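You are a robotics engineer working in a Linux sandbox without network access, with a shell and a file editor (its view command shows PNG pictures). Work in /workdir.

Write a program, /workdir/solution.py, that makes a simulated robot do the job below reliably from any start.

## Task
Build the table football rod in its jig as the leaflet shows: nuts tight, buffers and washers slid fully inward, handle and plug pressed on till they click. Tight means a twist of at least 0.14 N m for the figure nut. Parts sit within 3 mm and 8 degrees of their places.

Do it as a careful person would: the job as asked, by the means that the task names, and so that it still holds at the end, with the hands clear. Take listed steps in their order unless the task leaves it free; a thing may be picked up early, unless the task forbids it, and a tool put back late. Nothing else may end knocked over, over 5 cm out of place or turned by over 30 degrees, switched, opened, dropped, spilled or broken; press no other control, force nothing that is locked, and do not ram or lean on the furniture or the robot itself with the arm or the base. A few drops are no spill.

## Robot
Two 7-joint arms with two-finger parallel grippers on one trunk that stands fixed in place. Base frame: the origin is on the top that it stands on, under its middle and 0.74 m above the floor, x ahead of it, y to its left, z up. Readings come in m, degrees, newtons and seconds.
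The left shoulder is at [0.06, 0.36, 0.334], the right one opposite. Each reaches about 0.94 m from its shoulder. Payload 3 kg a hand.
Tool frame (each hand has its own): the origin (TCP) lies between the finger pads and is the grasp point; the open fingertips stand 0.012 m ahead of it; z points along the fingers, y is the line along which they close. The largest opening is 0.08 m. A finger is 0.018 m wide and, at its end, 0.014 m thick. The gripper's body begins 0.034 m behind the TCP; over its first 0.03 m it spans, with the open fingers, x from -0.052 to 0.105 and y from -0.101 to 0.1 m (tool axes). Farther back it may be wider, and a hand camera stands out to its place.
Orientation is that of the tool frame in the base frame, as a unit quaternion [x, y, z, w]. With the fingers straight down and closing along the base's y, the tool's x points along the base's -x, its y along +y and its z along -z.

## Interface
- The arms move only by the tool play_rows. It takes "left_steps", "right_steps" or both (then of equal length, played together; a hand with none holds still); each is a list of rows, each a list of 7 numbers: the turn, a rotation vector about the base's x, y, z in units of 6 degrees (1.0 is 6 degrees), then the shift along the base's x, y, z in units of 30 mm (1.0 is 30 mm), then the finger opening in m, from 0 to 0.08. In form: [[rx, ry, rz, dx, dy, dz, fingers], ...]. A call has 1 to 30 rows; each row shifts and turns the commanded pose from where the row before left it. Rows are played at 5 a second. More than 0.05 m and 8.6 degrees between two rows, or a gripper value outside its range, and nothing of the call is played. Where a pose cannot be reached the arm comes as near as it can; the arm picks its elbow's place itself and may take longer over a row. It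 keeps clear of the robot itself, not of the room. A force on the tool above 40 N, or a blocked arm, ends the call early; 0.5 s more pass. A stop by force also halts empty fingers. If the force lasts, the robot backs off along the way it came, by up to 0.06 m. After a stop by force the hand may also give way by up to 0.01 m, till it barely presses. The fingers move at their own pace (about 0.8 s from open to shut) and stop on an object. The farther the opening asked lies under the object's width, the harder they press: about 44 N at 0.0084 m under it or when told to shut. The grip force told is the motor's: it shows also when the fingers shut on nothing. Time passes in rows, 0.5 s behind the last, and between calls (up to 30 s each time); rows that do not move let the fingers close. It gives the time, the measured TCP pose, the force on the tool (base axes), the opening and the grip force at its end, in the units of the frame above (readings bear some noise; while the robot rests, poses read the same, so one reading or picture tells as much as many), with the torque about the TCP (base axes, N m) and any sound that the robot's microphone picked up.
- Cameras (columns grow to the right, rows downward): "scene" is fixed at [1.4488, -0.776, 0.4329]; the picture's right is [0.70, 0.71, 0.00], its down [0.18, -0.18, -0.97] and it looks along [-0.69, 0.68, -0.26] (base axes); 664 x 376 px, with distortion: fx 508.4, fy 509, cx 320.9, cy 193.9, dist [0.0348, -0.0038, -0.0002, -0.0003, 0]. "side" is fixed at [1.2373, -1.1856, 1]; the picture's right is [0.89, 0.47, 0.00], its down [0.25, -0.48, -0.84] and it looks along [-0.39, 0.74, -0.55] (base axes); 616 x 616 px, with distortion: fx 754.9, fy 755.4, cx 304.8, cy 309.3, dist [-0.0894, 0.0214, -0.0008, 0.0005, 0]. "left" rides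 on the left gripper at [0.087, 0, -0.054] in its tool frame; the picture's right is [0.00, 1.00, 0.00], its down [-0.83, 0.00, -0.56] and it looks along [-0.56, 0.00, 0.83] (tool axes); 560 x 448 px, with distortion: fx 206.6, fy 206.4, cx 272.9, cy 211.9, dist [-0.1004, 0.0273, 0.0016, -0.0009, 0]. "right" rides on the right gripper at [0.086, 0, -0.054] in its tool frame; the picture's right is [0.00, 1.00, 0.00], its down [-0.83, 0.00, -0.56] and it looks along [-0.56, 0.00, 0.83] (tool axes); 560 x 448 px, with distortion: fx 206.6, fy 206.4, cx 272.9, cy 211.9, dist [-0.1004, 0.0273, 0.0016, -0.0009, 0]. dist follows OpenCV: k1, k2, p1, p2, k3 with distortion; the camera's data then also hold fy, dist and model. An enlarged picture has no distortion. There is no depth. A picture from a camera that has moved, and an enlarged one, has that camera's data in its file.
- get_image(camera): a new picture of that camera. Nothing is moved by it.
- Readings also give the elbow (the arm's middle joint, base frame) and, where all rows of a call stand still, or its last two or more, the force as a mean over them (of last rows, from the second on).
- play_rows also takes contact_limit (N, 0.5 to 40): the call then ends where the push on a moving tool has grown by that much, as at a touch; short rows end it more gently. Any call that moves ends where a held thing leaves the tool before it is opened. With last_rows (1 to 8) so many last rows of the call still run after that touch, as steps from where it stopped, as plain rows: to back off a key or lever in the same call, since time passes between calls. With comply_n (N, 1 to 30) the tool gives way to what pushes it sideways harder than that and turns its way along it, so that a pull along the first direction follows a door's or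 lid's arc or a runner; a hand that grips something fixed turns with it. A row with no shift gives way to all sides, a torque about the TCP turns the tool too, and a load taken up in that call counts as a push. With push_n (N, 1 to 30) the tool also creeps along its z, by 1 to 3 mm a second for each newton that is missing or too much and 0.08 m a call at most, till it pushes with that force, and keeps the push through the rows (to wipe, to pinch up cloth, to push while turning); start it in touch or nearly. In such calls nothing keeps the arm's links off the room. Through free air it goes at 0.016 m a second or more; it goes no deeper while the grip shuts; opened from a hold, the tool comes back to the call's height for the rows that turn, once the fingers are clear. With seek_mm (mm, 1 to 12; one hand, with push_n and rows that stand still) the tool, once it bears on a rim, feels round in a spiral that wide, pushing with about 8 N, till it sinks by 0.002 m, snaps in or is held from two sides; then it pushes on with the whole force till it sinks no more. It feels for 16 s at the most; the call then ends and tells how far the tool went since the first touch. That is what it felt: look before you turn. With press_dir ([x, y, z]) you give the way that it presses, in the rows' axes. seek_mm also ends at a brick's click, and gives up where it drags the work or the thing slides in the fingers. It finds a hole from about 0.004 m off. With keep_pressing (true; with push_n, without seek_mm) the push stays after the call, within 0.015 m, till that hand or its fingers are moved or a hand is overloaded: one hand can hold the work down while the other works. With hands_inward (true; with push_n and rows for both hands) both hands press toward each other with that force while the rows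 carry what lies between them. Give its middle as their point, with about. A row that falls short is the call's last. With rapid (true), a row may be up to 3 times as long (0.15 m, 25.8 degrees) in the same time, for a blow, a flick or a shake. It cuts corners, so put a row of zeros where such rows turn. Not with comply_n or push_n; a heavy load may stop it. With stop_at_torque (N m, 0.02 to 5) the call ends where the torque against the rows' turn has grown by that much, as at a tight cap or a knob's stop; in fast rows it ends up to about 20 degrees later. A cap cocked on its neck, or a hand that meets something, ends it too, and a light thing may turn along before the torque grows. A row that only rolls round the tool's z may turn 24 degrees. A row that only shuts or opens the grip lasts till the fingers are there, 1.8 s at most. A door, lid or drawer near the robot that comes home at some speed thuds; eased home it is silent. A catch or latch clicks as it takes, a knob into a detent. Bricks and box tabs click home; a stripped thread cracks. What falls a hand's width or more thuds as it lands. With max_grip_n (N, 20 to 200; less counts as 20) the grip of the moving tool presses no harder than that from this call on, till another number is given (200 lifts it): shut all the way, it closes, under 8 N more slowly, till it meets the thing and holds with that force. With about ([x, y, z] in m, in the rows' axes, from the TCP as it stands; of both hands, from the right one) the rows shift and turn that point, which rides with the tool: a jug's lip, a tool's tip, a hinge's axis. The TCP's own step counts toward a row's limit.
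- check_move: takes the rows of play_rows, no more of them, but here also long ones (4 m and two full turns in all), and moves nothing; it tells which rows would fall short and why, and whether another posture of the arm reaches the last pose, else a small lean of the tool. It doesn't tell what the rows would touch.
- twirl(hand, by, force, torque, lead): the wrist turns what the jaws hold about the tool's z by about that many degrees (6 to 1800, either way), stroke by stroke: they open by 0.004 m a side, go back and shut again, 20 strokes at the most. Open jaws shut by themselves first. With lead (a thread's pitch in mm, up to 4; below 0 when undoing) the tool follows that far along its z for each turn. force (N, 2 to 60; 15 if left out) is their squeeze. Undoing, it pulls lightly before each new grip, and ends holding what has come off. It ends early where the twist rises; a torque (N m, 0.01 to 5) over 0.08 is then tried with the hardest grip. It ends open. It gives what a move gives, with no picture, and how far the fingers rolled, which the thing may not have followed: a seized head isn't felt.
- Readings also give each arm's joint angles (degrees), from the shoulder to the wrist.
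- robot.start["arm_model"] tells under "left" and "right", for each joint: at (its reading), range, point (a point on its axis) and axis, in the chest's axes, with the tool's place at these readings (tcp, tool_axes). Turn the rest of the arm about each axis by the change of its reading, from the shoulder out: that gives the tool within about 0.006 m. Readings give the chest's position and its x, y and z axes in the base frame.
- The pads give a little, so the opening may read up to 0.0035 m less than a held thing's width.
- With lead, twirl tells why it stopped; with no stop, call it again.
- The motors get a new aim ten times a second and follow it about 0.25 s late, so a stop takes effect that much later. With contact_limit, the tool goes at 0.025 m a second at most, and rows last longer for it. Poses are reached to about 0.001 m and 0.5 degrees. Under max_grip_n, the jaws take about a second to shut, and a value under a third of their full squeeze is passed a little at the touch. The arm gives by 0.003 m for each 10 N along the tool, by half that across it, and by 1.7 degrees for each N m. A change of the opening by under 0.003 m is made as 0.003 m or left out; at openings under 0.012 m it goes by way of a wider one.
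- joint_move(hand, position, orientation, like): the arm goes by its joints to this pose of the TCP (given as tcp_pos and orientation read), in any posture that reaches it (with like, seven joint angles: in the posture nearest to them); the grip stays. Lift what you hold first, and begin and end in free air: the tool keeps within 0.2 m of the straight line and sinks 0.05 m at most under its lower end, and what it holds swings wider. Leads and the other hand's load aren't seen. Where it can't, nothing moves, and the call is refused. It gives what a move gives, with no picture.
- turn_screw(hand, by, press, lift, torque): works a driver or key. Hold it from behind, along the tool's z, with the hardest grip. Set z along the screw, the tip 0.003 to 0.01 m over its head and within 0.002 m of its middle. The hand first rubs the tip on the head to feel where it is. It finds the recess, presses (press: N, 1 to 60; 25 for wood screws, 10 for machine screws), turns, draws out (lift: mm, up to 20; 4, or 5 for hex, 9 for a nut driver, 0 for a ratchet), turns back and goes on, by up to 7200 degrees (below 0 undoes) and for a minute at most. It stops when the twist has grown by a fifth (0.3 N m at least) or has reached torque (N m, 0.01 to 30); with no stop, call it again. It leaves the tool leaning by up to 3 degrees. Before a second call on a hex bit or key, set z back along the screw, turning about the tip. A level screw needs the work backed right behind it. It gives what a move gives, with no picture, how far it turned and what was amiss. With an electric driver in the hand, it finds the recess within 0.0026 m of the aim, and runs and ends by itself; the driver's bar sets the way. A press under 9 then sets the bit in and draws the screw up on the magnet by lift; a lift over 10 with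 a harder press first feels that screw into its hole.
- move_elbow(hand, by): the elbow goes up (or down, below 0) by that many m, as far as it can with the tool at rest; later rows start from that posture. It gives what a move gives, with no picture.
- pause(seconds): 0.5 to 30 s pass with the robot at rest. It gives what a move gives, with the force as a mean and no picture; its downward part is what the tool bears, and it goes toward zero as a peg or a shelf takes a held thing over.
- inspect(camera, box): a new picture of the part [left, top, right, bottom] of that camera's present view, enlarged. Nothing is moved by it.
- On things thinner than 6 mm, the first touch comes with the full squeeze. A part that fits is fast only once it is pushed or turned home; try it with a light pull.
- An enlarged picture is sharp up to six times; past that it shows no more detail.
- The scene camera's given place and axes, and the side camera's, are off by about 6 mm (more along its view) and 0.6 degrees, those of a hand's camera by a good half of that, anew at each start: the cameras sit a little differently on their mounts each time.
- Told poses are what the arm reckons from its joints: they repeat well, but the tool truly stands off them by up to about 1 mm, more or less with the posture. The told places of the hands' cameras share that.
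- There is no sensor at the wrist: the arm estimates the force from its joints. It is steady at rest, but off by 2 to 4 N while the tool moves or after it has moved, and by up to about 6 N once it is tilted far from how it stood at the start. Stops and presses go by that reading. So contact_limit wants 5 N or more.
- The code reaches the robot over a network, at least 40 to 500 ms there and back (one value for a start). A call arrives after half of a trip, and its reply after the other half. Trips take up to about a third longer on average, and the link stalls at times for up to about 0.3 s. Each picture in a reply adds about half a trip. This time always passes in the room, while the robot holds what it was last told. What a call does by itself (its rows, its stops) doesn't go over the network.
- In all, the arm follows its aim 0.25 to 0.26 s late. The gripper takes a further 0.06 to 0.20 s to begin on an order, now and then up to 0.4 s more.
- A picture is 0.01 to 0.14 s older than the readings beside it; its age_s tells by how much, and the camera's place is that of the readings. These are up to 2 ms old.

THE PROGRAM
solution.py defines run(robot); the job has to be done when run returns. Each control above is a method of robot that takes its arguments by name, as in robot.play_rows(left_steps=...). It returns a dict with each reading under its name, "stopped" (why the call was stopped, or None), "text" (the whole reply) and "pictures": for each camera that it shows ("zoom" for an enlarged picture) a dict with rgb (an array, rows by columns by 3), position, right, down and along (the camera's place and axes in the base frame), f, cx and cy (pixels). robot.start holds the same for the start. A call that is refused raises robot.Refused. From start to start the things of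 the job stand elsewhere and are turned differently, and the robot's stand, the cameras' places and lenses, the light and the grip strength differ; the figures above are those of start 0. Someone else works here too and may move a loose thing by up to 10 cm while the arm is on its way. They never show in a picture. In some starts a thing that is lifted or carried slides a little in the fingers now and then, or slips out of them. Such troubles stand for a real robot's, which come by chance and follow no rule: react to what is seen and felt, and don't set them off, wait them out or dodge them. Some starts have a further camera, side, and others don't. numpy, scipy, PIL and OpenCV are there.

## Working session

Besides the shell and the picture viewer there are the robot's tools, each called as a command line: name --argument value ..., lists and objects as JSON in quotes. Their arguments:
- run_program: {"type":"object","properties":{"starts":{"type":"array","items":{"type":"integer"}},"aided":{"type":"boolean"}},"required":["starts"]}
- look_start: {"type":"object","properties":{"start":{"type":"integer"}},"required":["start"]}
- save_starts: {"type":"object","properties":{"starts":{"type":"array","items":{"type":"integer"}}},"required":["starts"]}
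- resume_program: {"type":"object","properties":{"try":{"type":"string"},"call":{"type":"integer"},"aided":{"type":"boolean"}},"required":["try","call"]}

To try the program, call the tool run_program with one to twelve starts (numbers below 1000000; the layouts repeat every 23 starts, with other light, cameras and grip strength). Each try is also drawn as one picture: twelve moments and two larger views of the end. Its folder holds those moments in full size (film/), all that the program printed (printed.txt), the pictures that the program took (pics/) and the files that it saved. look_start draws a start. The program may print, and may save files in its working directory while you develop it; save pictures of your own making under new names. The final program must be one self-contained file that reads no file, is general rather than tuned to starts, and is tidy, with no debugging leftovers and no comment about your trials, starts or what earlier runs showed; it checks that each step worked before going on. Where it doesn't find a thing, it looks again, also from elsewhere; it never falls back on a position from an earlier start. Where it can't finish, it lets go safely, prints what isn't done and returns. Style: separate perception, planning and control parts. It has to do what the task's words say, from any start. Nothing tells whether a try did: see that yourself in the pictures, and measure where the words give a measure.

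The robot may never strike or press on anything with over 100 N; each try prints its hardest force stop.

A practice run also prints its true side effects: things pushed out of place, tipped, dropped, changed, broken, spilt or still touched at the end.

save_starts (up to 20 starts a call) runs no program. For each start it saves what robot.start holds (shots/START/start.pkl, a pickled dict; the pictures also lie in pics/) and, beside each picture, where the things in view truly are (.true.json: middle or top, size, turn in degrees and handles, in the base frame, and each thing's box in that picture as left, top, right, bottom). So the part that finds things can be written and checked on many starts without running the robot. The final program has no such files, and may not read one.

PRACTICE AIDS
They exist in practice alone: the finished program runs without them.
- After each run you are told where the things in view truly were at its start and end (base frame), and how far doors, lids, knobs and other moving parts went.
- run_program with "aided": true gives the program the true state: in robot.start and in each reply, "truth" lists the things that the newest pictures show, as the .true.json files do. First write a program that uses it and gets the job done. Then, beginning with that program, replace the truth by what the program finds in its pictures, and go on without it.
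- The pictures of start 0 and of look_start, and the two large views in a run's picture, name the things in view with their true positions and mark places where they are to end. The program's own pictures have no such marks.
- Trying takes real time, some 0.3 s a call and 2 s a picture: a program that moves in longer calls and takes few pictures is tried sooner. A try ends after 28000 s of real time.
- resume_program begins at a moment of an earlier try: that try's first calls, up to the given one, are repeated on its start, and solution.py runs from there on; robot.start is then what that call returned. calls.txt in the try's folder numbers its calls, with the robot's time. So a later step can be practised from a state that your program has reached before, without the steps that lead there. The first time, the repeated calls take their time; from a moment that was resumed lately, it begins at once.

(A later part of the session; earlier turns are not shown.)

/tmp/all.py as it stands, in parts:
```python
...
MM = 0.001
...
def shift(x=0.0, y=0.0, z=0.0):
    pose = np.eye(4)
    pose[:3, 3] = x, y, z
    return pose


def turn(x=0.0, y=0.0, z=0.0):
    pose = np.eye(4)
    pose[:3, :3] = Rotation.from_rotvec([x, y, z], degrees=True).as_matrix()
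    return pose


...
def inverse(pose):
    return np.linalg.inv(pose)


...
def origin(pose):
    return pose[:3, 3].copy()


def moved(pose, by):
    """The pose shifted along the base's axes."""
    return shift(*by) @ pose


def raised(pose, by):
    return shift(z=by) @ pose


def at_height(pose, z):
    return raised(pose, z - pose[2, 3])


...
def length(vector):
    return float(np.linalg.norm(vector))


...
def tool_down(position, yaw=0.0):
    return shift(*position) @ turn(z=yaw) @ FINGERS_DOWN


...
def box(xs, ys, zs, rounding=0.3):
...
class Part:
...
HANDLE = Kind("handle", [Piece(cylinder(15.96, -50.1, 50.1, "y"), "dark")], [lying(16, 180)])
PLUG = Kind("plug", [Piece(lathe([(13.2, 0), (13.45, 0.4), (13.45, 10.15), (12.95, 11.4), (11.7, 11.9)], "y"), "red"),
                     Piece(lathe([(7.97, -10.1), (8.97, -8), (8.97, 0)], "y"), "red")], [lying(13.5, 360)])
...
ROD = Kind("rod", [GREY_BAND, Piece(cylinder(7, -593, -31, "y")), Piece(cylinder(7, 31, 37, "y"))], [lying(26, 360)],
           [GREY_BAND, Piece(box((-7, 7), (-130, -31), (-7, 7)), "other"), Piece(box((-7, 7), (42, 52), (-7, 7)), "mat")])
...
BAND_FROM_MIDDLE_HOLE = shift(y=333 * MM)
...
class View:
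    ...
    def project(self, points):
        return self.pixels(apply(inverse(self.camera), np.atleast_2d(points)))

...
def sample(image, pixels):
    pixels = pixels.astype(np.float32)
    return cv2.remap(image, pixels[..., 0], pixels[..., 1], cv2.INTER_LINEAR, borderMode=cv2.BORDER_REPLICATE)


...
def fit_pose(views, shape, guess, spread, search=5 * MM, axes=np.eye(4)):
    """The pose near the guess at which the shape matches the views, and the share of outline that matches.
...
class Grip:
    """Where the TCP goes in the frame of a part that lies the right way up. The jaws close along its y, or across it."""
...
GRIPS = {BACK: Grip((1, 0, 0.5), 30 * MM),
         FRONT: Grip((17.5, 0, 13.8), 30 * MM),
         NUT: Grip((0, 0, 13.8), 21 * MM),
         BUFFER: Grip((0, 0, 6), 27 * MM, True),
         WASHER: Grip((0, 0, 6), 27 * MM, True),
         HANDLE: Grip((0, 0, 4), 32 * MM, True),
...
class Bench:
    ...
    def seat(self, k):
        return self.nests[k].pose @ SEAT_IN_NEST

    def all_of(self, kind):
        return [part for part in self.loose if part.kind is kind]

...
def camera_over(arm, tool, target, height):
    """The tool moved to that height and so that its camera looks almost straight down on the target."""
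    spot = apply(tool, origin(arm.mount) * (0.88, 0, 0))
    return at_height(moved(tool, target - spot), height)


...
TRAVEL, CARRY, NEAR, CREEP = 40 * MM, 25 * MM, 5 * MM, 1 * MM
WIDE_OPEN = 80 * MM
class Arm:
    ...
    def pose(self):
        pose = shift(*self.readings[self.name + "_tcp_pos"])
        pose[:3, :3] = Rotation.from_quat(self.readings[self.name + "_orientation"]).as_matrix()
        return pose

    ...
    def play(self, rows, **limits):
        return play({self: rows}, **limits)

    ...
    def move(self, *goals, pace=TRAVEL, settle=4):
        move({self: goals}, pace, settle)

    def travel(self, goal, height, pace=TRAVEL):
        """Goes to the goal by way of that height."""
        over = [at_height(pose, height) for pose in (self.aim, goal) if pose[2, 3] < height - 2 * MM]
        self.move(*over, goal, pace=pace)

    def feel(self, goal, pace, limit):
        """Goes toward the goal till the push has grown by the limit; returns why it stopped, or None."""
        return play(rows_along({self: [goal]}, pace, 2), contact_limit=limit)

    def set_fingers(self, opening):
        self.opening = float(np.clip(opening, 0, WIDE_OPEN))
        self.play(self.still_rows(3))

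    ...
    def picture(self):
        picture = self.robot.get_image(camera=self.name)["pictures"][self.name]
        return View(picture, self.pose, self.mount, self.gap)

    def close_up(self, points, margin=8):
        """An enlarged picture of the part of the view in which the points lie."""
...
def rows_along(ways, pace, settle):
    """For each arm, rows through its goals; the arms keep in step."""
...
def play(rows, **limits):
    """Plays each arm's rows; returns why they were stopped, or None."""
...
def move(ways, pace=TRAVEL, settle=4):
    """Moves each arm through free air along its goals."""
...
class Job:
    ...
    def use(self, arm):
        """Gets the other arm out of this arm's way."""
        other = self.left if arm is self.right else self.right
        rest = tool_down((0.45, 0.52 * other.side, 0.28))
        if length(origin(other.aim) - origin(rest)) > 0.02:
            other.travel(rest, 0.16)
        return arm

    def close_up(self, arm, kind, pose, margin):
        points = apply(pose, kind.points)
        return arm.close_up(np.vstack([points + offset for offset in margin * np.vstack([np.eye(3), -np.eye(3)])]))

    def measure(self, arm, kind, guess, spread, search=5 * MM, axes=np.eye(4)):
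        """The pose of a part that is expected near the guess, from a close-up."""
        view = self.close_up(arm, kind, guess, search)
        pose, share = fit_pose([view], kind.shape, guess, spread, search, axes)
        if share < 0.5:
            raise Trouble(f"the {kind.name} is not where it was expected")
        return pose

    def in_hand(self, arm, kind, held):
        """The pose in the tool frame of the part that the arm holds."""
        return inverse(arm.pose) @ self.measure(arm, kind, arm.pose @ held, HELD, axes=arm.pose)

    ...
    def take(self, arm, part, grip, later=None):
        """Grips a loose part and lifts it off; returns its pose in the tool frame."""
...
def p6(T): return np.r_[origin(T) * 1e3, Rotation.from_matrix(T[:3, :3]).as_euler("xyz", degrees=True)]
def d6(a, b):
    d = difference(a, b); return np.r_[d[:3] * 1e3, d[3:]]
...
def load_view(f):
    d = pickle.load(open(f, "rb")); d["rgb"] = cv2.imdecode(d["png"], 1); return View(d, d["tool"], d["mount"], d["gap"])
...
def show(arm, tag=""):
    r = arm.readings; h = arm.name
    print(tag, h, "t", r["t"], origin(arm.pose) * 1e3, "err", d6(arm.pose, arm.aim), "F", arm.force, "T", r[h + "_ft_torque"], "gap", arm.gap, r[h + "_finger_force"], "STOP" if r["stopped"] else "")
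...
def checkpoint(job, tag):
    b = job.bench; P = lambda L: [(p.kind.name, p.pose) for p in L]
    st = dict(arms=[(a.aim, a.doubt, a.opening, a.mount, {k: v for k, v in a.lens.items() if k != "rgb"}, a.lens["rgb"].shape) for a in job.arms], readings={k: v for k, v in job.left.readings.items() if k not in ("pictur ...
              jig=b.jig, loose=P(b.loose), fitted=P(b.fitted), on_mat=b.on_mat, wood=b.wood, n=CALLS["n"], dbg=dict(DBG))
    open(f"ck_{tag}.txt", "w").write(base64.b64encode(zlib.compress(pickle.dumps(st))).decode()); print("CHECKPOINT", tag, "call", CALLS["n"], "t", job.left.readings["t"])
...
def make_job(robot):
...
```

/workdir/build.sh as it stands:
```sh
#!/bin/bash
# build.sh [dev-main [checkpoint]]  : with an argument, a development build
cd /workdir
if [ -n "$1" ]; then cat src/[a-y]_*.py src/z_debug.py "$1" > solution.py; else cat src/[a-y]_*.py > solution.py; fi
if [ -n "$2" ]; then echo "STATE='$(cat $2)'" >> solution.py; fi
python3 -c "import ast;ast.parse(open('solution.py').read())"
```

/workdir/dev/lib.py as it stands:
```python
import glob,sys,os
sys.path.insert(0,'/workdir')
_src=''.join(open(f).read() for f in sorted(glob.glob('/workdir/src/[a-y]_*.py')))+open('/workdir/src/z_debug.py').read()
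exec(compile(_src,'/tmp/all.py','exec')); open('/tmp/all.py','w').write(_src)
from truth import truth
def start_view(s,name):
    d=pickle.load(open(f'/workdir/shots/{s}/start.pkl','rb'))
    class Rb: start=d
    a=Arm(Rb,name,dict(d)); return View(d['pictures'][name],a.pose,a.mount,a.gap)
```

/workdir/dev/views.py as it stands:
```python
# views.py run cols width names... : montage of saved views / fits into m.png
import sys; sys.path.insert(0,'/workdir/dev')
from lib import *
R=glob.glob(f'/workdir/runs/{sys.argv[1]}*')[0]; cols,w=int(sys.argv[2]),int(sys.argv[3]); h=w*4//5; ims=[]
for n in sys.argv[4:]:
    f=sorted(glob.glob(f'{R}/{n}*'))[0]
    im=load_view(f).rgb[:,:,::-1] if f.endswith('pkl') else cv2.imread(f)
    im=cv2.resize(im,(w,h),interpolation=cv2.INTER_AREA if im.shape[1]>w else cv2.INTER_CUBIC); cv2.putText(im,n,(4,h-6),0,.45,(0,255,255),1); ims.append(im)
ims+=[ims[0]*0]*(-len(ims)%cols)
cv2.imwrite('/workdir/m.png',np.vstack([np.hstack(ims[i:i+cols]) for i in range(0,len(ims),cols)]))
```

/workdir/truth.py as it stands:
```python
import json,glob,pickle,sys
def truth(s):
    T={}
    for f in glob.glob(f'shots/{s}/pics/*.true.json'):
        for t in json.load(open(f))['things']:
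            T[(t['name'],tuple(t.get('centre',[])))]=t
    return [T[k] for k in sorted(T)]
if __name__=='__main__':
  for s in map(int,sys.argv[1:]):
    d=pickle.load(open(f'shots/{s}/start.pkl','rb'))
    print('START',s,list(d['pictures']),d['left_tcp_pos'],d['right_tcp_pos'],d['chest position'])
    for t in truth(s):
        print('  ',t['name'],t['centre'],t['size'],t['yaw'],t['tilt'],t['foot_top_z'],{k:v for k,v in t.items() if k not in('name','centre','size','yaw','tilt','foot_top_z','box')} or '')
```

resume_program --try "028_start2" --call 248

```text
start 2: the program ran to its end; ended at 640 s after 12 calls; force stops 0; side effects: fr washer0 is still touched; picture: runs/029_start2/film.png
truly, at the start (base frame, m): figure back middle [0.62, -0.225, 0.028], turned 90.0 degrees; figure front middle [0.392, 0.295, 0.016], turned 11.0 degrees; figure back middle [0.62, -0.155, 0.028], turned 90.0 degrees; figure front middle [0.657, 0.286, 0.016], turned 139.0 degrees; figure back middle [0.62, -0.085, 0.028], turned 90.0 degrees; figure front middle [0.516, 0.288, 0.016], turned 8.0 degrees; football rod middle [0.361, 0.065, 0.035], turned 180.0 degrees; rod buffer middle [0.651, -0.315, 0.022], turned 180.0 degrees; rod washer middle [0.578, -0.315, 0.022], turned 0.0 degrees; rod buffer middle [0.581, 0.445, 0.022], turned 180.0 degrees; rod washer middle [0.578, 0.375, 0.022], turned 0.0 degrees; figure nut middle [0.66, 0.01, 0.014], turned 90.0 degrees; figure nut middle [0.66, 0.06, 0.014], turned 90.0 degrees; figure nut middle [0.66, 0.11, 0.014], turned 90.0 degrees; rod handle middle [0.651, 0.43, 0.025], turned 180.0 degrees; handle plug middle [0.596, 0.081, 0.022], turned -124.0 degrees
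truly, at the end (base frame, m): figure back middle [0.473, -0.155, 0.06], turned 90.0 degrees; figure front middle [0.404, 0.295, 0.016], turned 12.0 degrees; figure back middle [0.473, -0.005, 0.06], turned 90.0 degrees; figure front middle [0.473, 0.147, 0.062], turned 92.0 degrees; figure back middle [0.473, 0.145, 0.06], turned 90.0 degrees; figure front middle [0.517, 0.288, 0.016], turned 8.0 degrees; football rod middle [0.455, 0.051, 0.055], turned 0.0 degrees; rod buffer middle [0.456, -0.183, 0.054], turned 171.0 degrees; rod washer middle [0.45, -0.52, 0.275], turned -92.0 degrees; rod buffer middle [0.581, 0.445, 0.022], turned 180.0 degrees; rod washer middle [0.578, 0.375, 0.022], turned 0.0 degrees; figure nut middle [0.66, 0.01, 0.014], turned 90.0 degrees; figure nut middle [0.66, 0.06, 0.014], turned 90.0 degrees; figure nut middle [0.455, 0.145, 0.074], turned 75.0 degrees; rod handle middle [0.651, 0.43, 0.025], turned 180.0 degrees; handle plug middle [0.596, 0.081, 0.022], turned -136.0 degrees
```

```bash
cd /workdir; python3 dev/views.py 029 3 560 v001 v002 v003 v004 v005 v006
```

```text
(no output)
```

View /workdir/m.png

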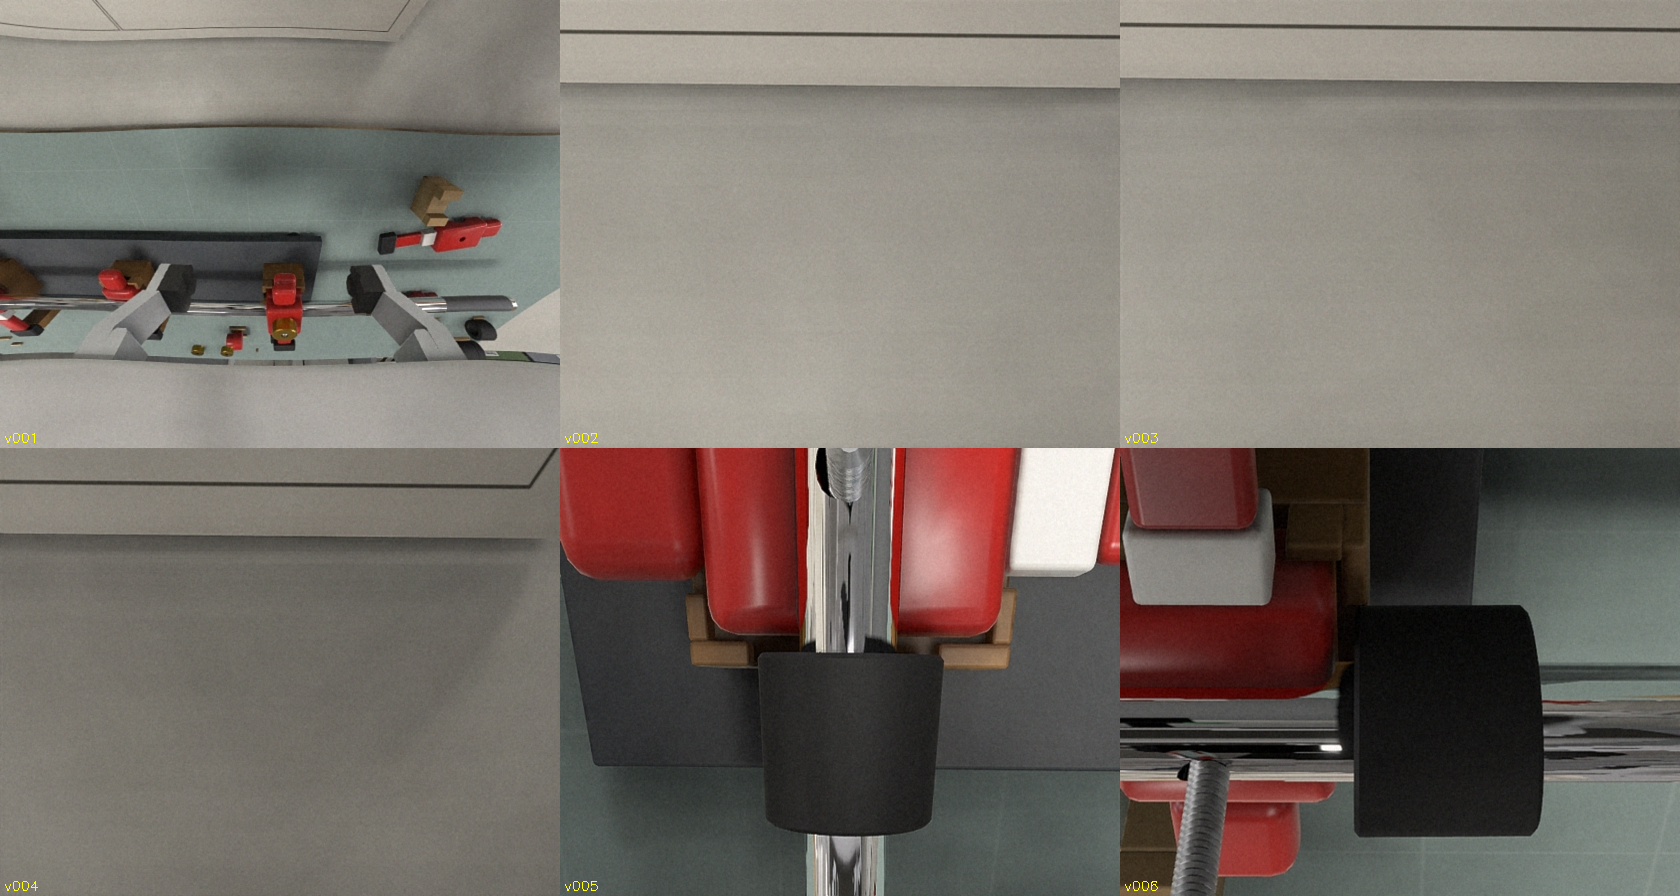

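```bash
cd /workdir; cat > dev/t10.py <<'E'
def run(robot):
    j=make_job(robot); b=j.bench; arm=j.right
    arm.move(moved(arm.aim,(0,-.01,0)),pace=NEAR); arm.move(at_height(arm.aim,.16))
    arm=j.use(j.left); arm.opening=WIDE_OPEN
    arm.travel(tool_down((.31,.135,.10),0),.18); arm.picture()
    for y in (100,150): arm.close_up(box((228,242),(y-26,y+26),(25,45)))
E
./build.sh dev/t10.py runs/028_start2/ck_washer.txt
```

```text
(no output)
```

resume_program --try "028_start2" --call 248

```text
start 2: the program ran to its end; ended at 629 s after 7 calls; force stops 0; side effects: fr washer0 is still touched; picture: runs/030_start2/film.png
truly, at the start (base frame, m): figure back middle [0.62, -0.225, 0.028], turned 90.0 degrees; figure front middle [0.392, 0.295, 0.016], turned 11.0 degrees; figure back middle [0.62, -0.155, 0.028], turned 90.0 degrees; figure front middle [0.657, 0.286, 0.016], turned 139.0 degrees; figure back middle [0.62, -0.085, 0.028], turned 90.0 degrees; figure front middle [0.516, 0.288, 0.016], turned 8.0 degrees; football rod middle [0.361, 0.065, 0.035], turned 180.0 degrees; rod buffer middle [0.651, -0.315, 0.022], turned 180.0 degrees; rod washer middle [0.578, -0.315, 0.022], turned 0.0 degrees; rod buffer middle [0.581, 0.445, 0.022], turned 180.0 degrees; rod washer middle [0.578, 0.375, 0.022], turned 0.0 degrees; figure nut middle [0.66, 0.01, 0.014], turned 90.0 degrees; figure nut middle [0.66, 0.06, 0.014], turned 90.0 degrees; figure nut middle [0.66, 0.11, 0.014], turned 90.0 degrees; rod handle middle [0.651, 0.43, 0.025], turned 180.0 degrees; handle plug middle [0.596, 0.081, 0.022], turned -124.0 degrees
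truly, at the end (base frame, m): figure back middle [0.473, -0.155, 0.06], turned 90.0 degrees; figure front middle [0.404, 0.295, 0.016], turned 12.0 degrees; figure back middle [0.473, -0.005, 0.06], turned 90.0 degrees; figure front middle [0.473, 0.147, 0.062], turned 92.0 degrees; figure back middle [0.473, 0.145, 0.06], turned 90.0 degrees; figure front middle [0.517, 0.288, 0.016], turned 8.0 degrees; football rod middle [0.455, 0.051, 0.055], turned 0.0 degrees; rod buffer middle [0.456, -0.183, 0.054], turned 171.0 degrees; rod washer middle [0.45, -0.52, 0.275], turned -91.0 degrees; rod buffer middle [0.581, 0.445, 0.022], turned 180.0 degrees; rod washer middle [0.578, 0.375, 0.022], turned 0.0 degrees; figure nut middle [0.66, 0.01, 0.014], turned 90.0 degrees; figure nut middle [0.66, 0.06, 0.014], turned 90.0 degrees; figure nut middle [0.455, 0.145, 0.074], turned 75.0 degrees; rod handle middle [0.651, 0.43, 0.025], turned 180.0 degrees; handle plug middle [0.596, 0.081, 0.022], turned -136.0 degrees
```

```bash
cd /workdir; python3 dev/views.py 030 3 560 v001 v002 v003
```

```text
(no output)
```

View /workdir/m.png

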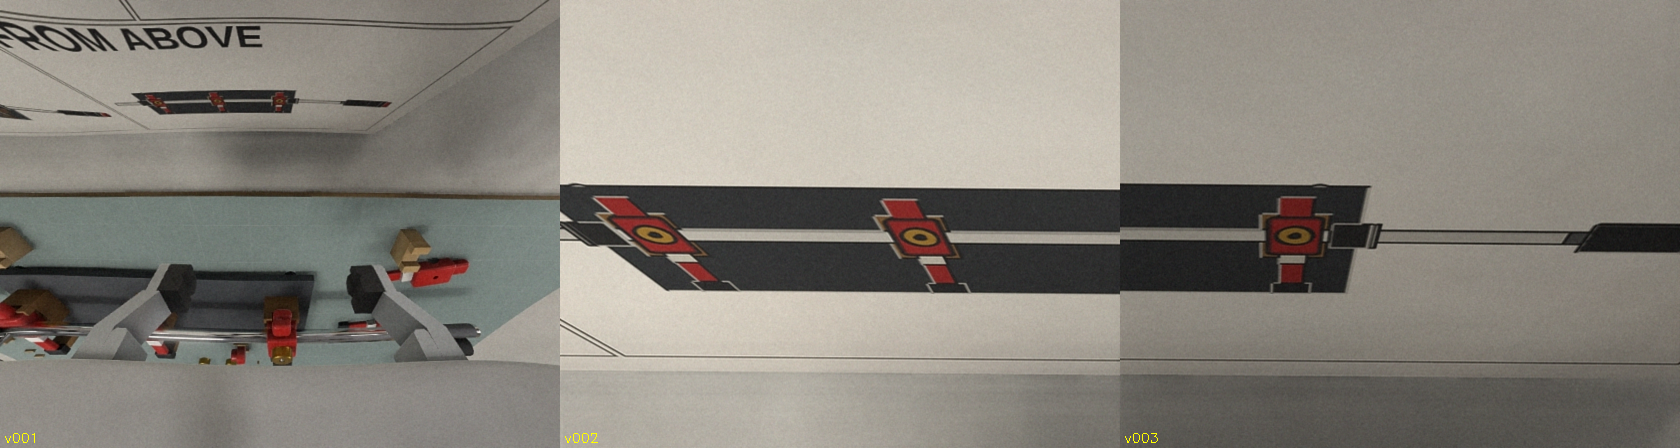

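```bash
cd /workdir; cat > dev/w.py <<'E'
from lib import *
ims=[]
for f in ('v002','v003'):
    v=load_view(glob.glob(f'/workdir/runs/030*/{f}*')[0])
    # plane of the leaflet: through (0.26,*,0.0) leaning back
    s,y=np.meshgrid(np.arange(.030,.075,.00004),np.arange(.065,.20,.00004),indexing='ij')
    P=np.stack([.259-s*np.cos(np.radians(58)),y,s*np.sin(np.radians(58))],-1)
    im=sample(v.rgb,v.project(P.reshape(-1,3)).reshape(*s.shape,2))[::-1,:,::-1]; ims.append(im)
    g=im.astype(int); gold=((g[...,2]-g[...,0]>45)&(g[...,1]-g[...,0]>35)).astype(np.uint8)
    n,l,st,c=cv2.connectedComponentsWithStats(gold); print([(np.round(c[i]),st[i,2:]) for i in range(1,n) if st[i,4]>500])
    cv2.imwrite(f'/tmp/{f}.png',im)
cv2.imwrite('/workdir/m.png',cv2.resize(np.vstack(ims),None,fx=.4,fy=.4,interpolation=cv2.INTER_AREA))
E
cd dev; python3 w.py
```

```text
[(array([221., 758.]), array([  95,   90, 5172], dtype=int32)), (array([1034.,  765.]), array([  93,   87, 4881], dtype=int32))]
[(array([1848.,  772.]), array([  87,   81, 3599], dtype=int32))]
```

View /workdir/m.png

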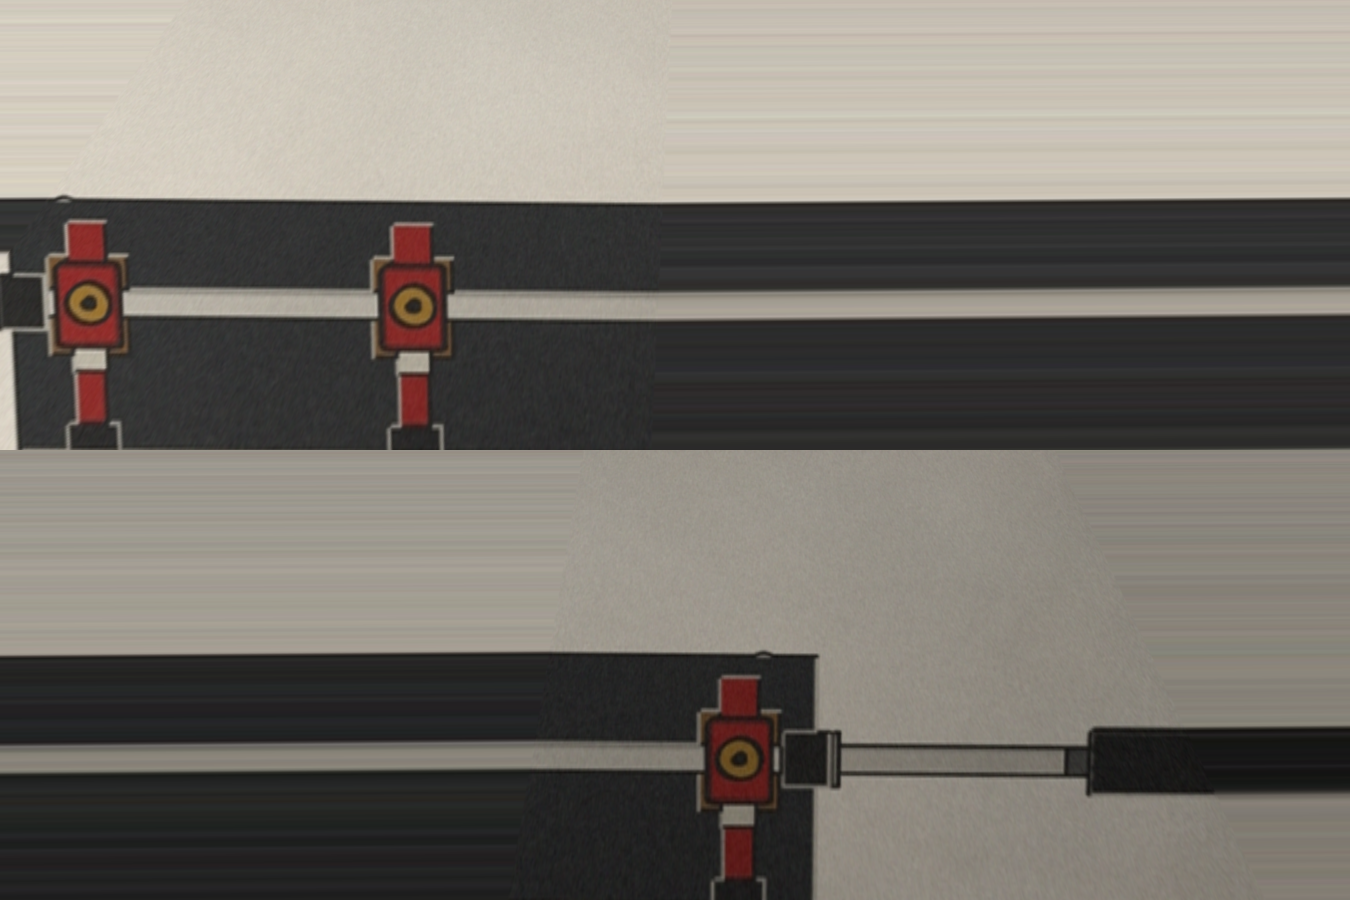

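```bash
cd /workdir; cat > dev/t11.py <<'E'
def through(r,l,roll=0):
    d=(l-r)/length(l-r)
    return shift(*(l+r)/2)@turn(z=np.degrees(np.arctan2(-d[0],d[1])))@turn(x=np.degrees(np.arcsin(d[2])))@turn(y=roll)
def run(robot):
    j=make_job(robot); b=j.bench; arm=j.right
    arm.move(moved(arm.aim,(0,-.01,0)),pace=NEAR); arm.move(at_height(arm.aim,.16))
    arm=j.use(j.left); rod=through(origin(b.seat(0)),origin(b.seat(2)))
    band=rod@BAND_FROM_MIDDLE_HOLE; V=[]
    arm.opening=WIDE_OPEN
    for dx in (-.04,.04):
        arm.travel(moved(camera_over(arm,tool_down((0,0,0),-90),origin(band),b.clear_height),(dx,0,0)),b.clear_height+.02)
        V.append(j.close_up(arm,ROD,band,6*MM))
    p,s=fit_pose(V,ROD.shape,band,(MM,MM,MM,.1,.01,.2)); print('band',p6(p),d6(p,band),s)
    rod=through(origin(b.seat(0)),origin(p)); end=at_height(shift(*origin(p)),p[2,3])@shift(y=.037); end[1,3]=band[1,3]+.037
    part=b.all_of(HANDLE)[0]; print(p6(part.pose))
    held=j.take(arm,part,GRIPS[HANDLE]); print('held',p6(held)); show(arm)
    tool=end@shift(y=.058)@inverse(held)
    arm.travel(tool,b.clear_height,CARRY)
    held=j.in_hand(arm,HANDLE,held); print('held',p6(held))
    tool=end@shift(y=.058)@inverse(held); print(p6(tool)); arm.move(tool,pace=NEAR); arm.picture()
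    checkpoint(j,'handle')
    for d in (16,40,55,60,63,66,69,72):
        st=arm.feel(moved(tool,(0,-d*MM,0)),MM if d<20 or d>55 else 2*MM,7 if d<20 else 30); print(d,end=''); show(arm)
        if st: break
    print('held',p6(j.in_hand(arm,HANDLE,held))); arm.picture()
    checkpoint(j,'handleon')
E
./build.sh dev/t11.py runs/028_start2/ck_washer.txt
```

```text
(no output)
```

resume_program --try "028_start2" --call 248

```text
start 2: the program ran to its end; ended at 673 s after 27 calls; force stops 0; side effects: fr washer0 is still touched; fr handle is still touched; picture: runs/031_start2/film.png
truly, at the start (base frame, m): figure back middle [0.62, -0.225, 0.028], turned 90.0 degrees; figure front middle [0.392, 0.295, 0.016], turned 11.0 degrees; figure back middle [0.62, -0.155, 0.028], turned 90.0 degrees; figure front middle [0.657, 0.286, 0.016], turned 139.0 degrees; figure back middle [0.62, -0.085, 0.028], turned 90.0 degrees; figure front middle [0.516, 0.288, 0.016], turned 8.0 degrees; football rod middle [0.361, 0.065, 0.035], turned 180.0 degrees; rod buffer middle [0.651, -0.315, 0.022], turned 180.0 degrees; rod washer middle [0.578, -0.315, 0.022], turned 0.0 degrees; rod buffer middle [0.581, 0.445, 0.022], turned 180.0 degrees; rod washer middle [0.578, 0.375, 0.022], turned 0.0 degrees; figure nut middle [0.66, 0.01, 0.014], turned 90.0 degrees; figure nut middle [0.66, 0.06, 0.014], turned 90.0 degrees; figure nut middle [0.66, 0.11, 0.014], turned 90.0 degrees; rod handle middle [0.651, 0.43, 0.025], turned 180.0 degrees; handle plug middle [0.596, 0.081, 0.022], turned -124.0 degrees
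truly, at the end (base frame, m): figure back middle [0.473, -0.156, 0.06], turned 90.0 degrees; figure front middle [0.404, 0.295, 0.016], turned 12.0 degrees; figure back middle [0.473, -0.006, 0.06], turned 90.0 degrees; figure front middle [0.473, 0.145, 0.062], turned 92.0 degrees; figure back middle [0.473, 0.144, 0.06], turned 90.0 degrees; figure front middle [0.517, 0.288, 0.016], turned 8.0 degrees; football rod middle [0.455, 0.048, 0.055], turned 0.0 degrees; rod buffer middle [0.455, -0.187, 0.054], turned 179.0 degrees; rod washer middle [0.45, -0.52, 0.275], turned -91.0 degrees; rod buffer middle [0.581, 0.445, 0.022], turned 180.0 degrees; rod washer middle [0.579, 0.375, 0.022], turned 0.0 degrees; figure nut middle [0.66, 0.01, 0.014], turned 90.0 degrees; figure nut middle [0.66, 0.06, 0.014], turned 90.0 degrees; figure nut middle [0.455, 0.144, 0.074], turned 75.0 degrees; rod handle middle [0.456, 0.354, 0.054], turned -177.0 degrees; handle plug middle [0.596, 0.081, 0.022], turned -139.0 degrees
band [454.99 328.6   54.55  -0.02   0.     0.04] [ 0.06  0.36 -0.67 -0.02 -0.    0.03] 1.0
[650.89 429.72  25.18  -0.05  -0.    -0.17]
held [ -0.     0.     4.   179.98   0.    90.  ]
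 left t 642.5 [650.9 430.   43.9] err [ 0.07 -0.28 -0.22  0.08 -0.08  0.09] F [-0.6 -1.9 -0.9] T [0.04, -0.04, 0.08] gap 0.031 25.9 
held [   0.07   -0.04    3.87 -179.64    0.     90.05]
[ 455.02  423.2    58.41 -180.      0.36   90.05]
CHECKPOINT handle call 265 t 649.3
16 left t 654.5 [455.1 408.1  58.2] err [ 0.05  0.86 -0.21  0.03  0.32  0.12] F [-1.3 -1.5  1.9] T [-0.04, -0.08, -0.05] gap 0.031 25.6 
40 left t 658.3 [455.2 383.2  58.2] err [ 0.15 -0.04 -0.21  0.03  0.32  0.12] F [ 0.4 -1.5 -0.6] T [0.08, 0.08, 0.08] gap 0.031 25.9 
55 left t 661.1 [455.3 368.6  57.8] err [ 0.25  0.36 -0.61  0.03  0.32  0.12] F [-1.6 -1.8  1.2] T [0.03, -0.06, 0.02] gap 0.031 25.6 
60 left t 663.6 [454.8 363.6  58.7] err [-0.25  0.36  0.29  0.2   0.32  0.12] F [-1.8 -1.4 -0.3] T [-0.05, -0.1, 0.09] gap 0.031 25.6 
63 left t 665.6 [455.2 360.1  58.1] err [ 0.15 -0.14 -0.31  0.03  0.32  0.12] F [-1.  -3.2 -0.1] T [0.07, 0.05, 0.11] gap 0.031 25.5 
66 left t 667.6 [455.3 357.   58.2] err [ 0.25 -0.24 -0.21  0.2   0.32  0.12] F [-0.2 -2.   1.1] T [0.11, 0.14, 0.12] gap 0.031 25.5 
69 left t 669.7 [455.4 354.9  58.2] err [ 0.35  0.66 -0.21  0.2   0.32  0.12] F [0.1 0.3 1.1] T [0.09, 0.15, 0.1] gap 0.031 26.4 
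72 left t 671.8 [455.6 354.6  58.1] err [ 0.55  3.36 -0.31  0.28  0.4   0.12] F [-0.5  8.2  1.1] T [0.1, 0.17, 0.05] gap 0.031 25.1 
held [   0.08   -0.04    3.85 -179.63    0.     90.06]
CHECKPOINT handleon call 275 t 671.8
```

```bash
cd /workdir; ls runs/031*; head -12 runs/031*/printed.txt
```

```text
calls.txt
ck_handle.txt
ck_handleon.txt
film
film.png
fit001.jpg
fit002.jpg
fit003.jpg
fit004.jpg
pics
printed.txt
solution.py
v001_left_zoom.pkl
v002_left_zoom.pkl
v003_left_zoom.pkl
v004_left_zoom.pkl
v005_left_full.pkl
v006_left_zoom.pkl
v007_left_full.pkl
band [454.99 328.6   54.55  -0.02   0.     0.04] [ 0.06  0.36 -0.67 -0.02 -0.    0.03] 1.0
[650.89 429.72  25.18  -0.05  -0.    -0.17]
held [ -0.     0.     4.   179.98   0.    90.  ]
 left t 642.5 [650.9 430.   43.9] err [ 0.07 -0.28 -0.22  0.08 -0.08  0.09] F [-0.6 -1.9 -0.9] T [0.04, -0.04, 0.08] gap 0.031 25.9 
held [   0.07   -0.04    3.87 -179.64    0.     90.05]
[ 455.02  423.2    58.41 -180.      0.36   90.05]
CHECKPOINT handle call 265 t 649.3
16 left t 654.5 [455.1 408.1  58.2] err [ 0.05  0.86 -0.21  0.03  0.32  0.12] F [-1.3 -1.5  1.9] T [-0.04, -0.08, -0.05] gap 0.031 25.6 
40 left t 658.3 [455.2 383.2  58.2] err [ 0.15 -0.04 -0.21  0.03  0.32  0.12] F [ 0.4 -1.5 -0.6] T [0.08, 0.08, 0.08] gap 0.031 25.9 
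55 left t 661.1 [455.3 368.6  57.8] err [ 0.25  0.36 -0.61  0.03  0.32  0.12] F [-1.6 -1.8  1.2] T [0.03, -0.06, 0.02] gap 0.031 25.6 
60 left t 663.6 [454.8 363.6  58.7] err [-0.25  0.36  0.29  0.2   0.32  0.12] F [-1.8 -1.4 -0.3] T [-0.05, -0.1, 0.09] gap 0.031 25.6 
63 left t 665.6 [455.2 360.1  58.1] err [ 0.15 -0.14 -0.31  0.03  0.32  0.12] F [-1.  -3.2 -0.1] T [0.07, 0.05, 0.11] gap 0.031 25.5 
```

```bash
cd /workdir; cat > dev/t12.py <<'E'
def run(robot):
    j=make_job(robot); b=j.bench; arm=j.left
    held=shift(z=.00385)@turn(z=90)@turn(x=180); t=arm.aim.copy()
    for d in (1,2,3,4,5,7):
        st=arm.play(rows_along({arm:[moved(t,(0,-d*MM,0))]},MM,3)[arm]); print(d,end=''); show(arm)
        if st or 'click' in arm.readings['text']: break
    arm.move(moved(arm.pose,(0,.0005,0)),pace=MM); show(arm)
    print('held',p6(j.in_hand(arm,HANDLE,held))); H=arm.pose@held
    arm.set_fingers(44*MM); arm.move(raised(arm.aim,.05),pace=2*NEAR)
    H=j.measure(arm,HANDLE,H,(MM,3*MM,.3*MM,.3,.1,.5)); print('handle',p6(H))
    b.fitted.append(Part(HANDLE,H)); checkpoint(j,'handledone')
    part=b.all_of(PLUG)[0]; print('plug',p6(part.pose))
    held=j.take(arm,part,Grip((0,7,5),27*MM,True),H); print('held',p6(held)); show(arm)
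    seat=shift(*origin(H))@shift(y=.0501)
    tool=seat@shift(y=.018)@inverse(held)
    arm.travel(tool,b.clear_height,CARRY)
    held=j.in_hand(arm,PLUG,held); print('held',p6(held))
    tool=seat@shift(y=.018)@inverse(held); print(p6(tool)); arm.move(tool,pace=NEAR); arm.picture()
    checkpoint(j,'plug')
    for d in (11,14,16,18,19.5,21,22.5,24,25.5,27):
        st=arm.feel(moved(tool,(0,-d*MM,0)),MM,7 if d<12 else 30); print(d,end=''); show(arm)
        if st or 'click' in arm.readings['text']: break
    print('held',p6(j.in_hand(arm,PLUG,held))); arm.picture()
    checkpoint(j,'plugon')
E
./build.sh dev/t12.py runs/031_start2/ck_handleon.txt
```

```text
(no output)
```

resume_program --try "031_start2" --call 275

```text
start 2: the program ran to its end; ended at 734 s after 33 calls; force stops 0; side effects: fr washer0 is still touched; fr handle is still touched; fr plug is still touched; picture: runs/032_start2/film.png
truly, at the start (base frame, m): figure back middle [0.62, -0.225, 0.028], turned 90.0 degrees; figure front middle [0.392, 0.295, 0.016], turned 11.0 degrees; figure back middle [0.62, -0.155, 0.028], turned 90.0 degrees; figure front middle [0.657, 0.286, 0.016], turned 139.0 degrees; figure back middle [0.62, -0.085, 0.028], turned 90.0 degrees; figure front middle [0.516, 0.288, 0.016], turned 8.0 degrees; football rod middle [0.361, 0.065, 0.035], turned 180.0 degrees; rod buffer middle [0.651, -0.315, 0.022], turned 180.0 degrees; rod washer middle [0.578, -0.315, 0.022], turned 0.0 degrees; rod buffer middle [0.581, 0.445, 0.022], turned 180.0 degrees; rod washer middle [0.578, 0.375, 0.022], turned 0.0 degrees; figure nut middle [0.66, 0.01, 0.014], turned 90.0 degrees; figure nut middle [0.66, 0.06, 0.014], turned 90.0 degrees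; figure nut middle [0.66, 0.11, 0.014], turned 90.0 degrees; rod handle middle [0.651, 0.43, 0.025], turned 180.0 degrees; handle plug middle [0.596, 0.081, 0.022], turned -124.0 degrees
truly, at the end (base frame, m): figure back middle [0.473, -0.157, 0.06], turned 90.0 degrees; figure front middle [0.404, 0.295, 0.016], turned 12.0 degrees; figure back middle [0.473, -0.007, 0.06], turned 90.0 degrees; figure front middle [0.473, 0.144, 0.062], turned 92.0 degrees; figure back middle [0.473, 0.143, 0.06], turned 90.0 degrees; figure front middle [0.517, 0.287, 0.016], turned 8.0 degrees; football rod middle [0.456, 0.047, 0.055], turned 0.0 degrees; rod buffer middle [0.455, -0.188, 0.054], turned 180.0 degrees; rod washer middle [0.45, -0.52, 0.275], turned -91.0 degrees; rod buffer middle [0.581, 0.444, 0.022], turned -180.0 degrees; rod washer middle [0.578, 0.374, 0.022], turned 0.0 degrees; figure nut middle [0.66, 0.009, 0.014], turned 90.0 degrees; figure nut middle [0.66, 0.059, 0.014], turned 90.0 degrees; figure nut middle [0.456, 0.143, 0.074], turned 75.0 degrees; rod handle middle [0.456, 0.352, 0.055], turned 180.0 degrees; handle plug middle [0.456, 0.405, 0.055], turned -171.0 degrees
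0.031 25.2 
4 left t 680.2 [455.3 353.2  58.3] err [ 0.25  5.96 -0.11  0.28 -0.08  0.12] F [ 0.9 12.5  0.8] T [0.23, 0.22, 0.06] gap 0.031 25.5 
5 left t 682.1 [455.4 352.7  58.3] err [ 0.35  6.46 -0.11  0.28 -0.08  0.12] F [ 0.8 15.3  0.8] T [0.2, 0.2, 0.07] gap 0.031 24.9 
7 left t 684.2 [455.2 350.7  58.8] err [ 0.15  6.46  0.39  0.28 -0.08  0.12] F [ 0.7 15.8  0.4] T [0.13, 0.15, 0.08] gap 0.031 24.8 
 left t 687.3 [455.2 351.   58.6] err [ 0.04 -0.2  -0.18 -0.   -0.   -0.  ] F [ 0.3 -3.   1.2] T [0.08, 0.08, 0.12] gap 0.031 25.4 
held [   2.24   -0.04    3.9  -179.5     0.     90.18]
handle [455.45 353.27  54.64   0.01  -0.08  -0.04]
CHECKPOINT handledone call 286 t 692.6
plug [595.76  79.55  22.67  -2.65  -0.27   0.57]
held [ -7.21   0.03   4.68 177.46   0.4   89.99]
 left t 705.8 [595.5  87.   42.6] err [-0.25  0.1   0.28 -0.16  0.   -0.23] F [ 0.2 -2.1 -1. ] T [-0.02, -0.08, 0.14] gap 0.0255 24.6 
held [ -6.9   -0.02   4.19 177.36   0.38  89.93]
[ 455.51  428.07   59.14 -179.61   -2.64   89.93]
CHECKPOINT plug call 296 t 714.0
11 left t 718.1 [455.3 417.   59. ] err [-0.23 -0.04 -0.1   0.03 -0.14  0.05] F [-1.  -2.8  2.1] T [0.13, -0.03, 0.03] gap 0.0255 24.2 
14 left t 720.0 [455.8 414.3  58.9] err [ 0.27  0.26 -0.2   0.03 -0.14  0.05] F [-0.6 -1.5  1. ] T [-0.06, 0.05, 0.01] gap 0.0255 24.3 
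16 left t 721.6 [455.6 412.5  59.3] err [ 0.07  0.46  0.2   0.03 -0.14  0.05] F [-1.  -2.1  1.5] T [0.11, -0.02, 0.02] gap 0.0255 24.7 
18 left t 723.2 [455.9 412.4  59.3] err [ 0.37  2.36  0.2   0.11 -0.23  0.05] F [-1.5  3.5  1.2] T [0.07, 0.01, -0.05] gap 0.0255 24.4 
19.5 left t 724.9 [455.7 412.2  59.3] err [ 0.17  3.66  0.2   0.19 -0.15  0.22] F [-0.7  9.2  0.7] T [0.05, -0.02, -0.06] gap 0.0255 24.1 
21 left t 726.5 [455.9 412.1  59.3] err [ 0.37  5.06  0.2   0.19 -0.15  0.22] F [-1.5 11.1  0.9] T [0.04, 0.01, -0.09] gap 0.0255 24.5 
22.5 left t 728.2 [456.  412.   59.3] err [ 0.47  6.46  0.2   0.19 -0.15  0.22] F [-1.5 15.   0.8] T [0.03, 0.0, -0.12] gap 0.0255 23.9 
24 left t 729.8 [456.  411.6  59.2] err [ 0.47  7.56  0.1   0.27 -0.23  0.21] F [-1.6 18.9  0.8] T [0.02, 0.0, -0.15] gap 0.0255 24.0 
25.5 left t 731.4 [455.9 411.5  59.4] err [ 0.37  8.96  0.3   0.27 -0.23  0.38] F [-1.5 22.4  1. ] T [0.06, 0.0, -0.18] gap 0.0255 24.0 
27 left t 733.1 [455.8 411.3  59.6] err [ 0.27 10.26  0.5   0.27 -0.23  0.38] F [-1.3 26.2  0.8] T [0.05, -0.02, -0.24] gap 0.0255 24.1 
held [ -6.82  -0.03   4.11 177.04   0.38  89.94]
CHECKPOINT plugon call 308 t 733.1
```

```bash
cd /workdir; ls runs/032* | tr '\n' ' '; head -14 runs/032*/printed.txt
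```

```text
calls.txt ck_handledone.txt ck_plug.txt ck_plugon.txt film film.png fit001.jpg fit002.jpg fit003.jpg fit004.jpg fit005.jpg pics printed.txt solution.py v001_left_zoom.pkl v002_left_zoom.pkl v003_left_zoom.pkl v004_left_zoom.pkl v005_left_full.pkl v006_left_zoom.pkl v007_left_full.pkl 1 left t 674.7 [455.1 354.4  58.1] err [ 0.05  4.16 -0.31  0.36  0.32  0.28] F [0.8 9.5 0.5] T [0.18, 0.2, 0.11] gap 0.031 25.3 
2 left t 676.6 [455.4 354.3  58. ] err [ 0.35  5.06 -0.41  0.36  0.32  0.28] F [ 0.1 11.5  0.9] T [0.17, 0.22, 0.06] gap 0.031 25.7 
   [278 play_rows t=678.4] heard: snap
3 left t 678.4 [455.3 353.2  58.2] err [ 0.25  4.96 -0.21  0.28 -0.08  0.12] F [ 0.9 10.3  1. ] T [0.24, 0.25, 0.1] gap 0.031 25.2 
4 left t 680.2 [455.3 353.2  58.3] err [ 0.25  5.96 -0.11  0.28 -0.08  0.12] F [ 0.9 12.5  0.8] T [0.23, 0.22, 0.06] gap 0.031 25.5 
5 left t 682.1 [455.4 352.7  58.3] err [ 0.35  6.46 -0.11  0.28 -0.08  0.12] F [ 0.8 15.3  0.8] T [0.2, 0.2, 0.07] gap 0.031 24.9 
7 left t 684.2 [455.2 350.7  58.8] err [ 0.15  6.46  0.39  0.28 -0.08  0.12] F [ 0.7 15.8  0.4] T [0.13, 0.15, 0.08] gap 0.031 24.8 
 left t 687.3 [455.2 351.   58.6] err [ 0.04 -0.2  -0.18 -0.   -0.   -0.  ] F [ 0.3 -3.   1.2] T [0.08, 0.08, 0.12] gap 0.031 25.4 
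held [   2.24   -0.04    3.9  -179.5     0.     90.18]
handle [455.45 353.27  54.64   0.01  -0.08  -0.04]
CHECKPOINT handledone call 286 t 692.6
plug [595.76  79.55  22.67  -2.65  -0.27   0.57]
held [ -7.21   0.03   4.68 177.46   0.4   89.99]
 left t 705.8 [595.5  87.   42.6] err [-0.25  0.1   0.28 -0.16  0.   -0.23] F [ 0.2 -2.1 -1. ] T [-0.02, -0.08, 0.14] gap 0.0255 24.6 
```

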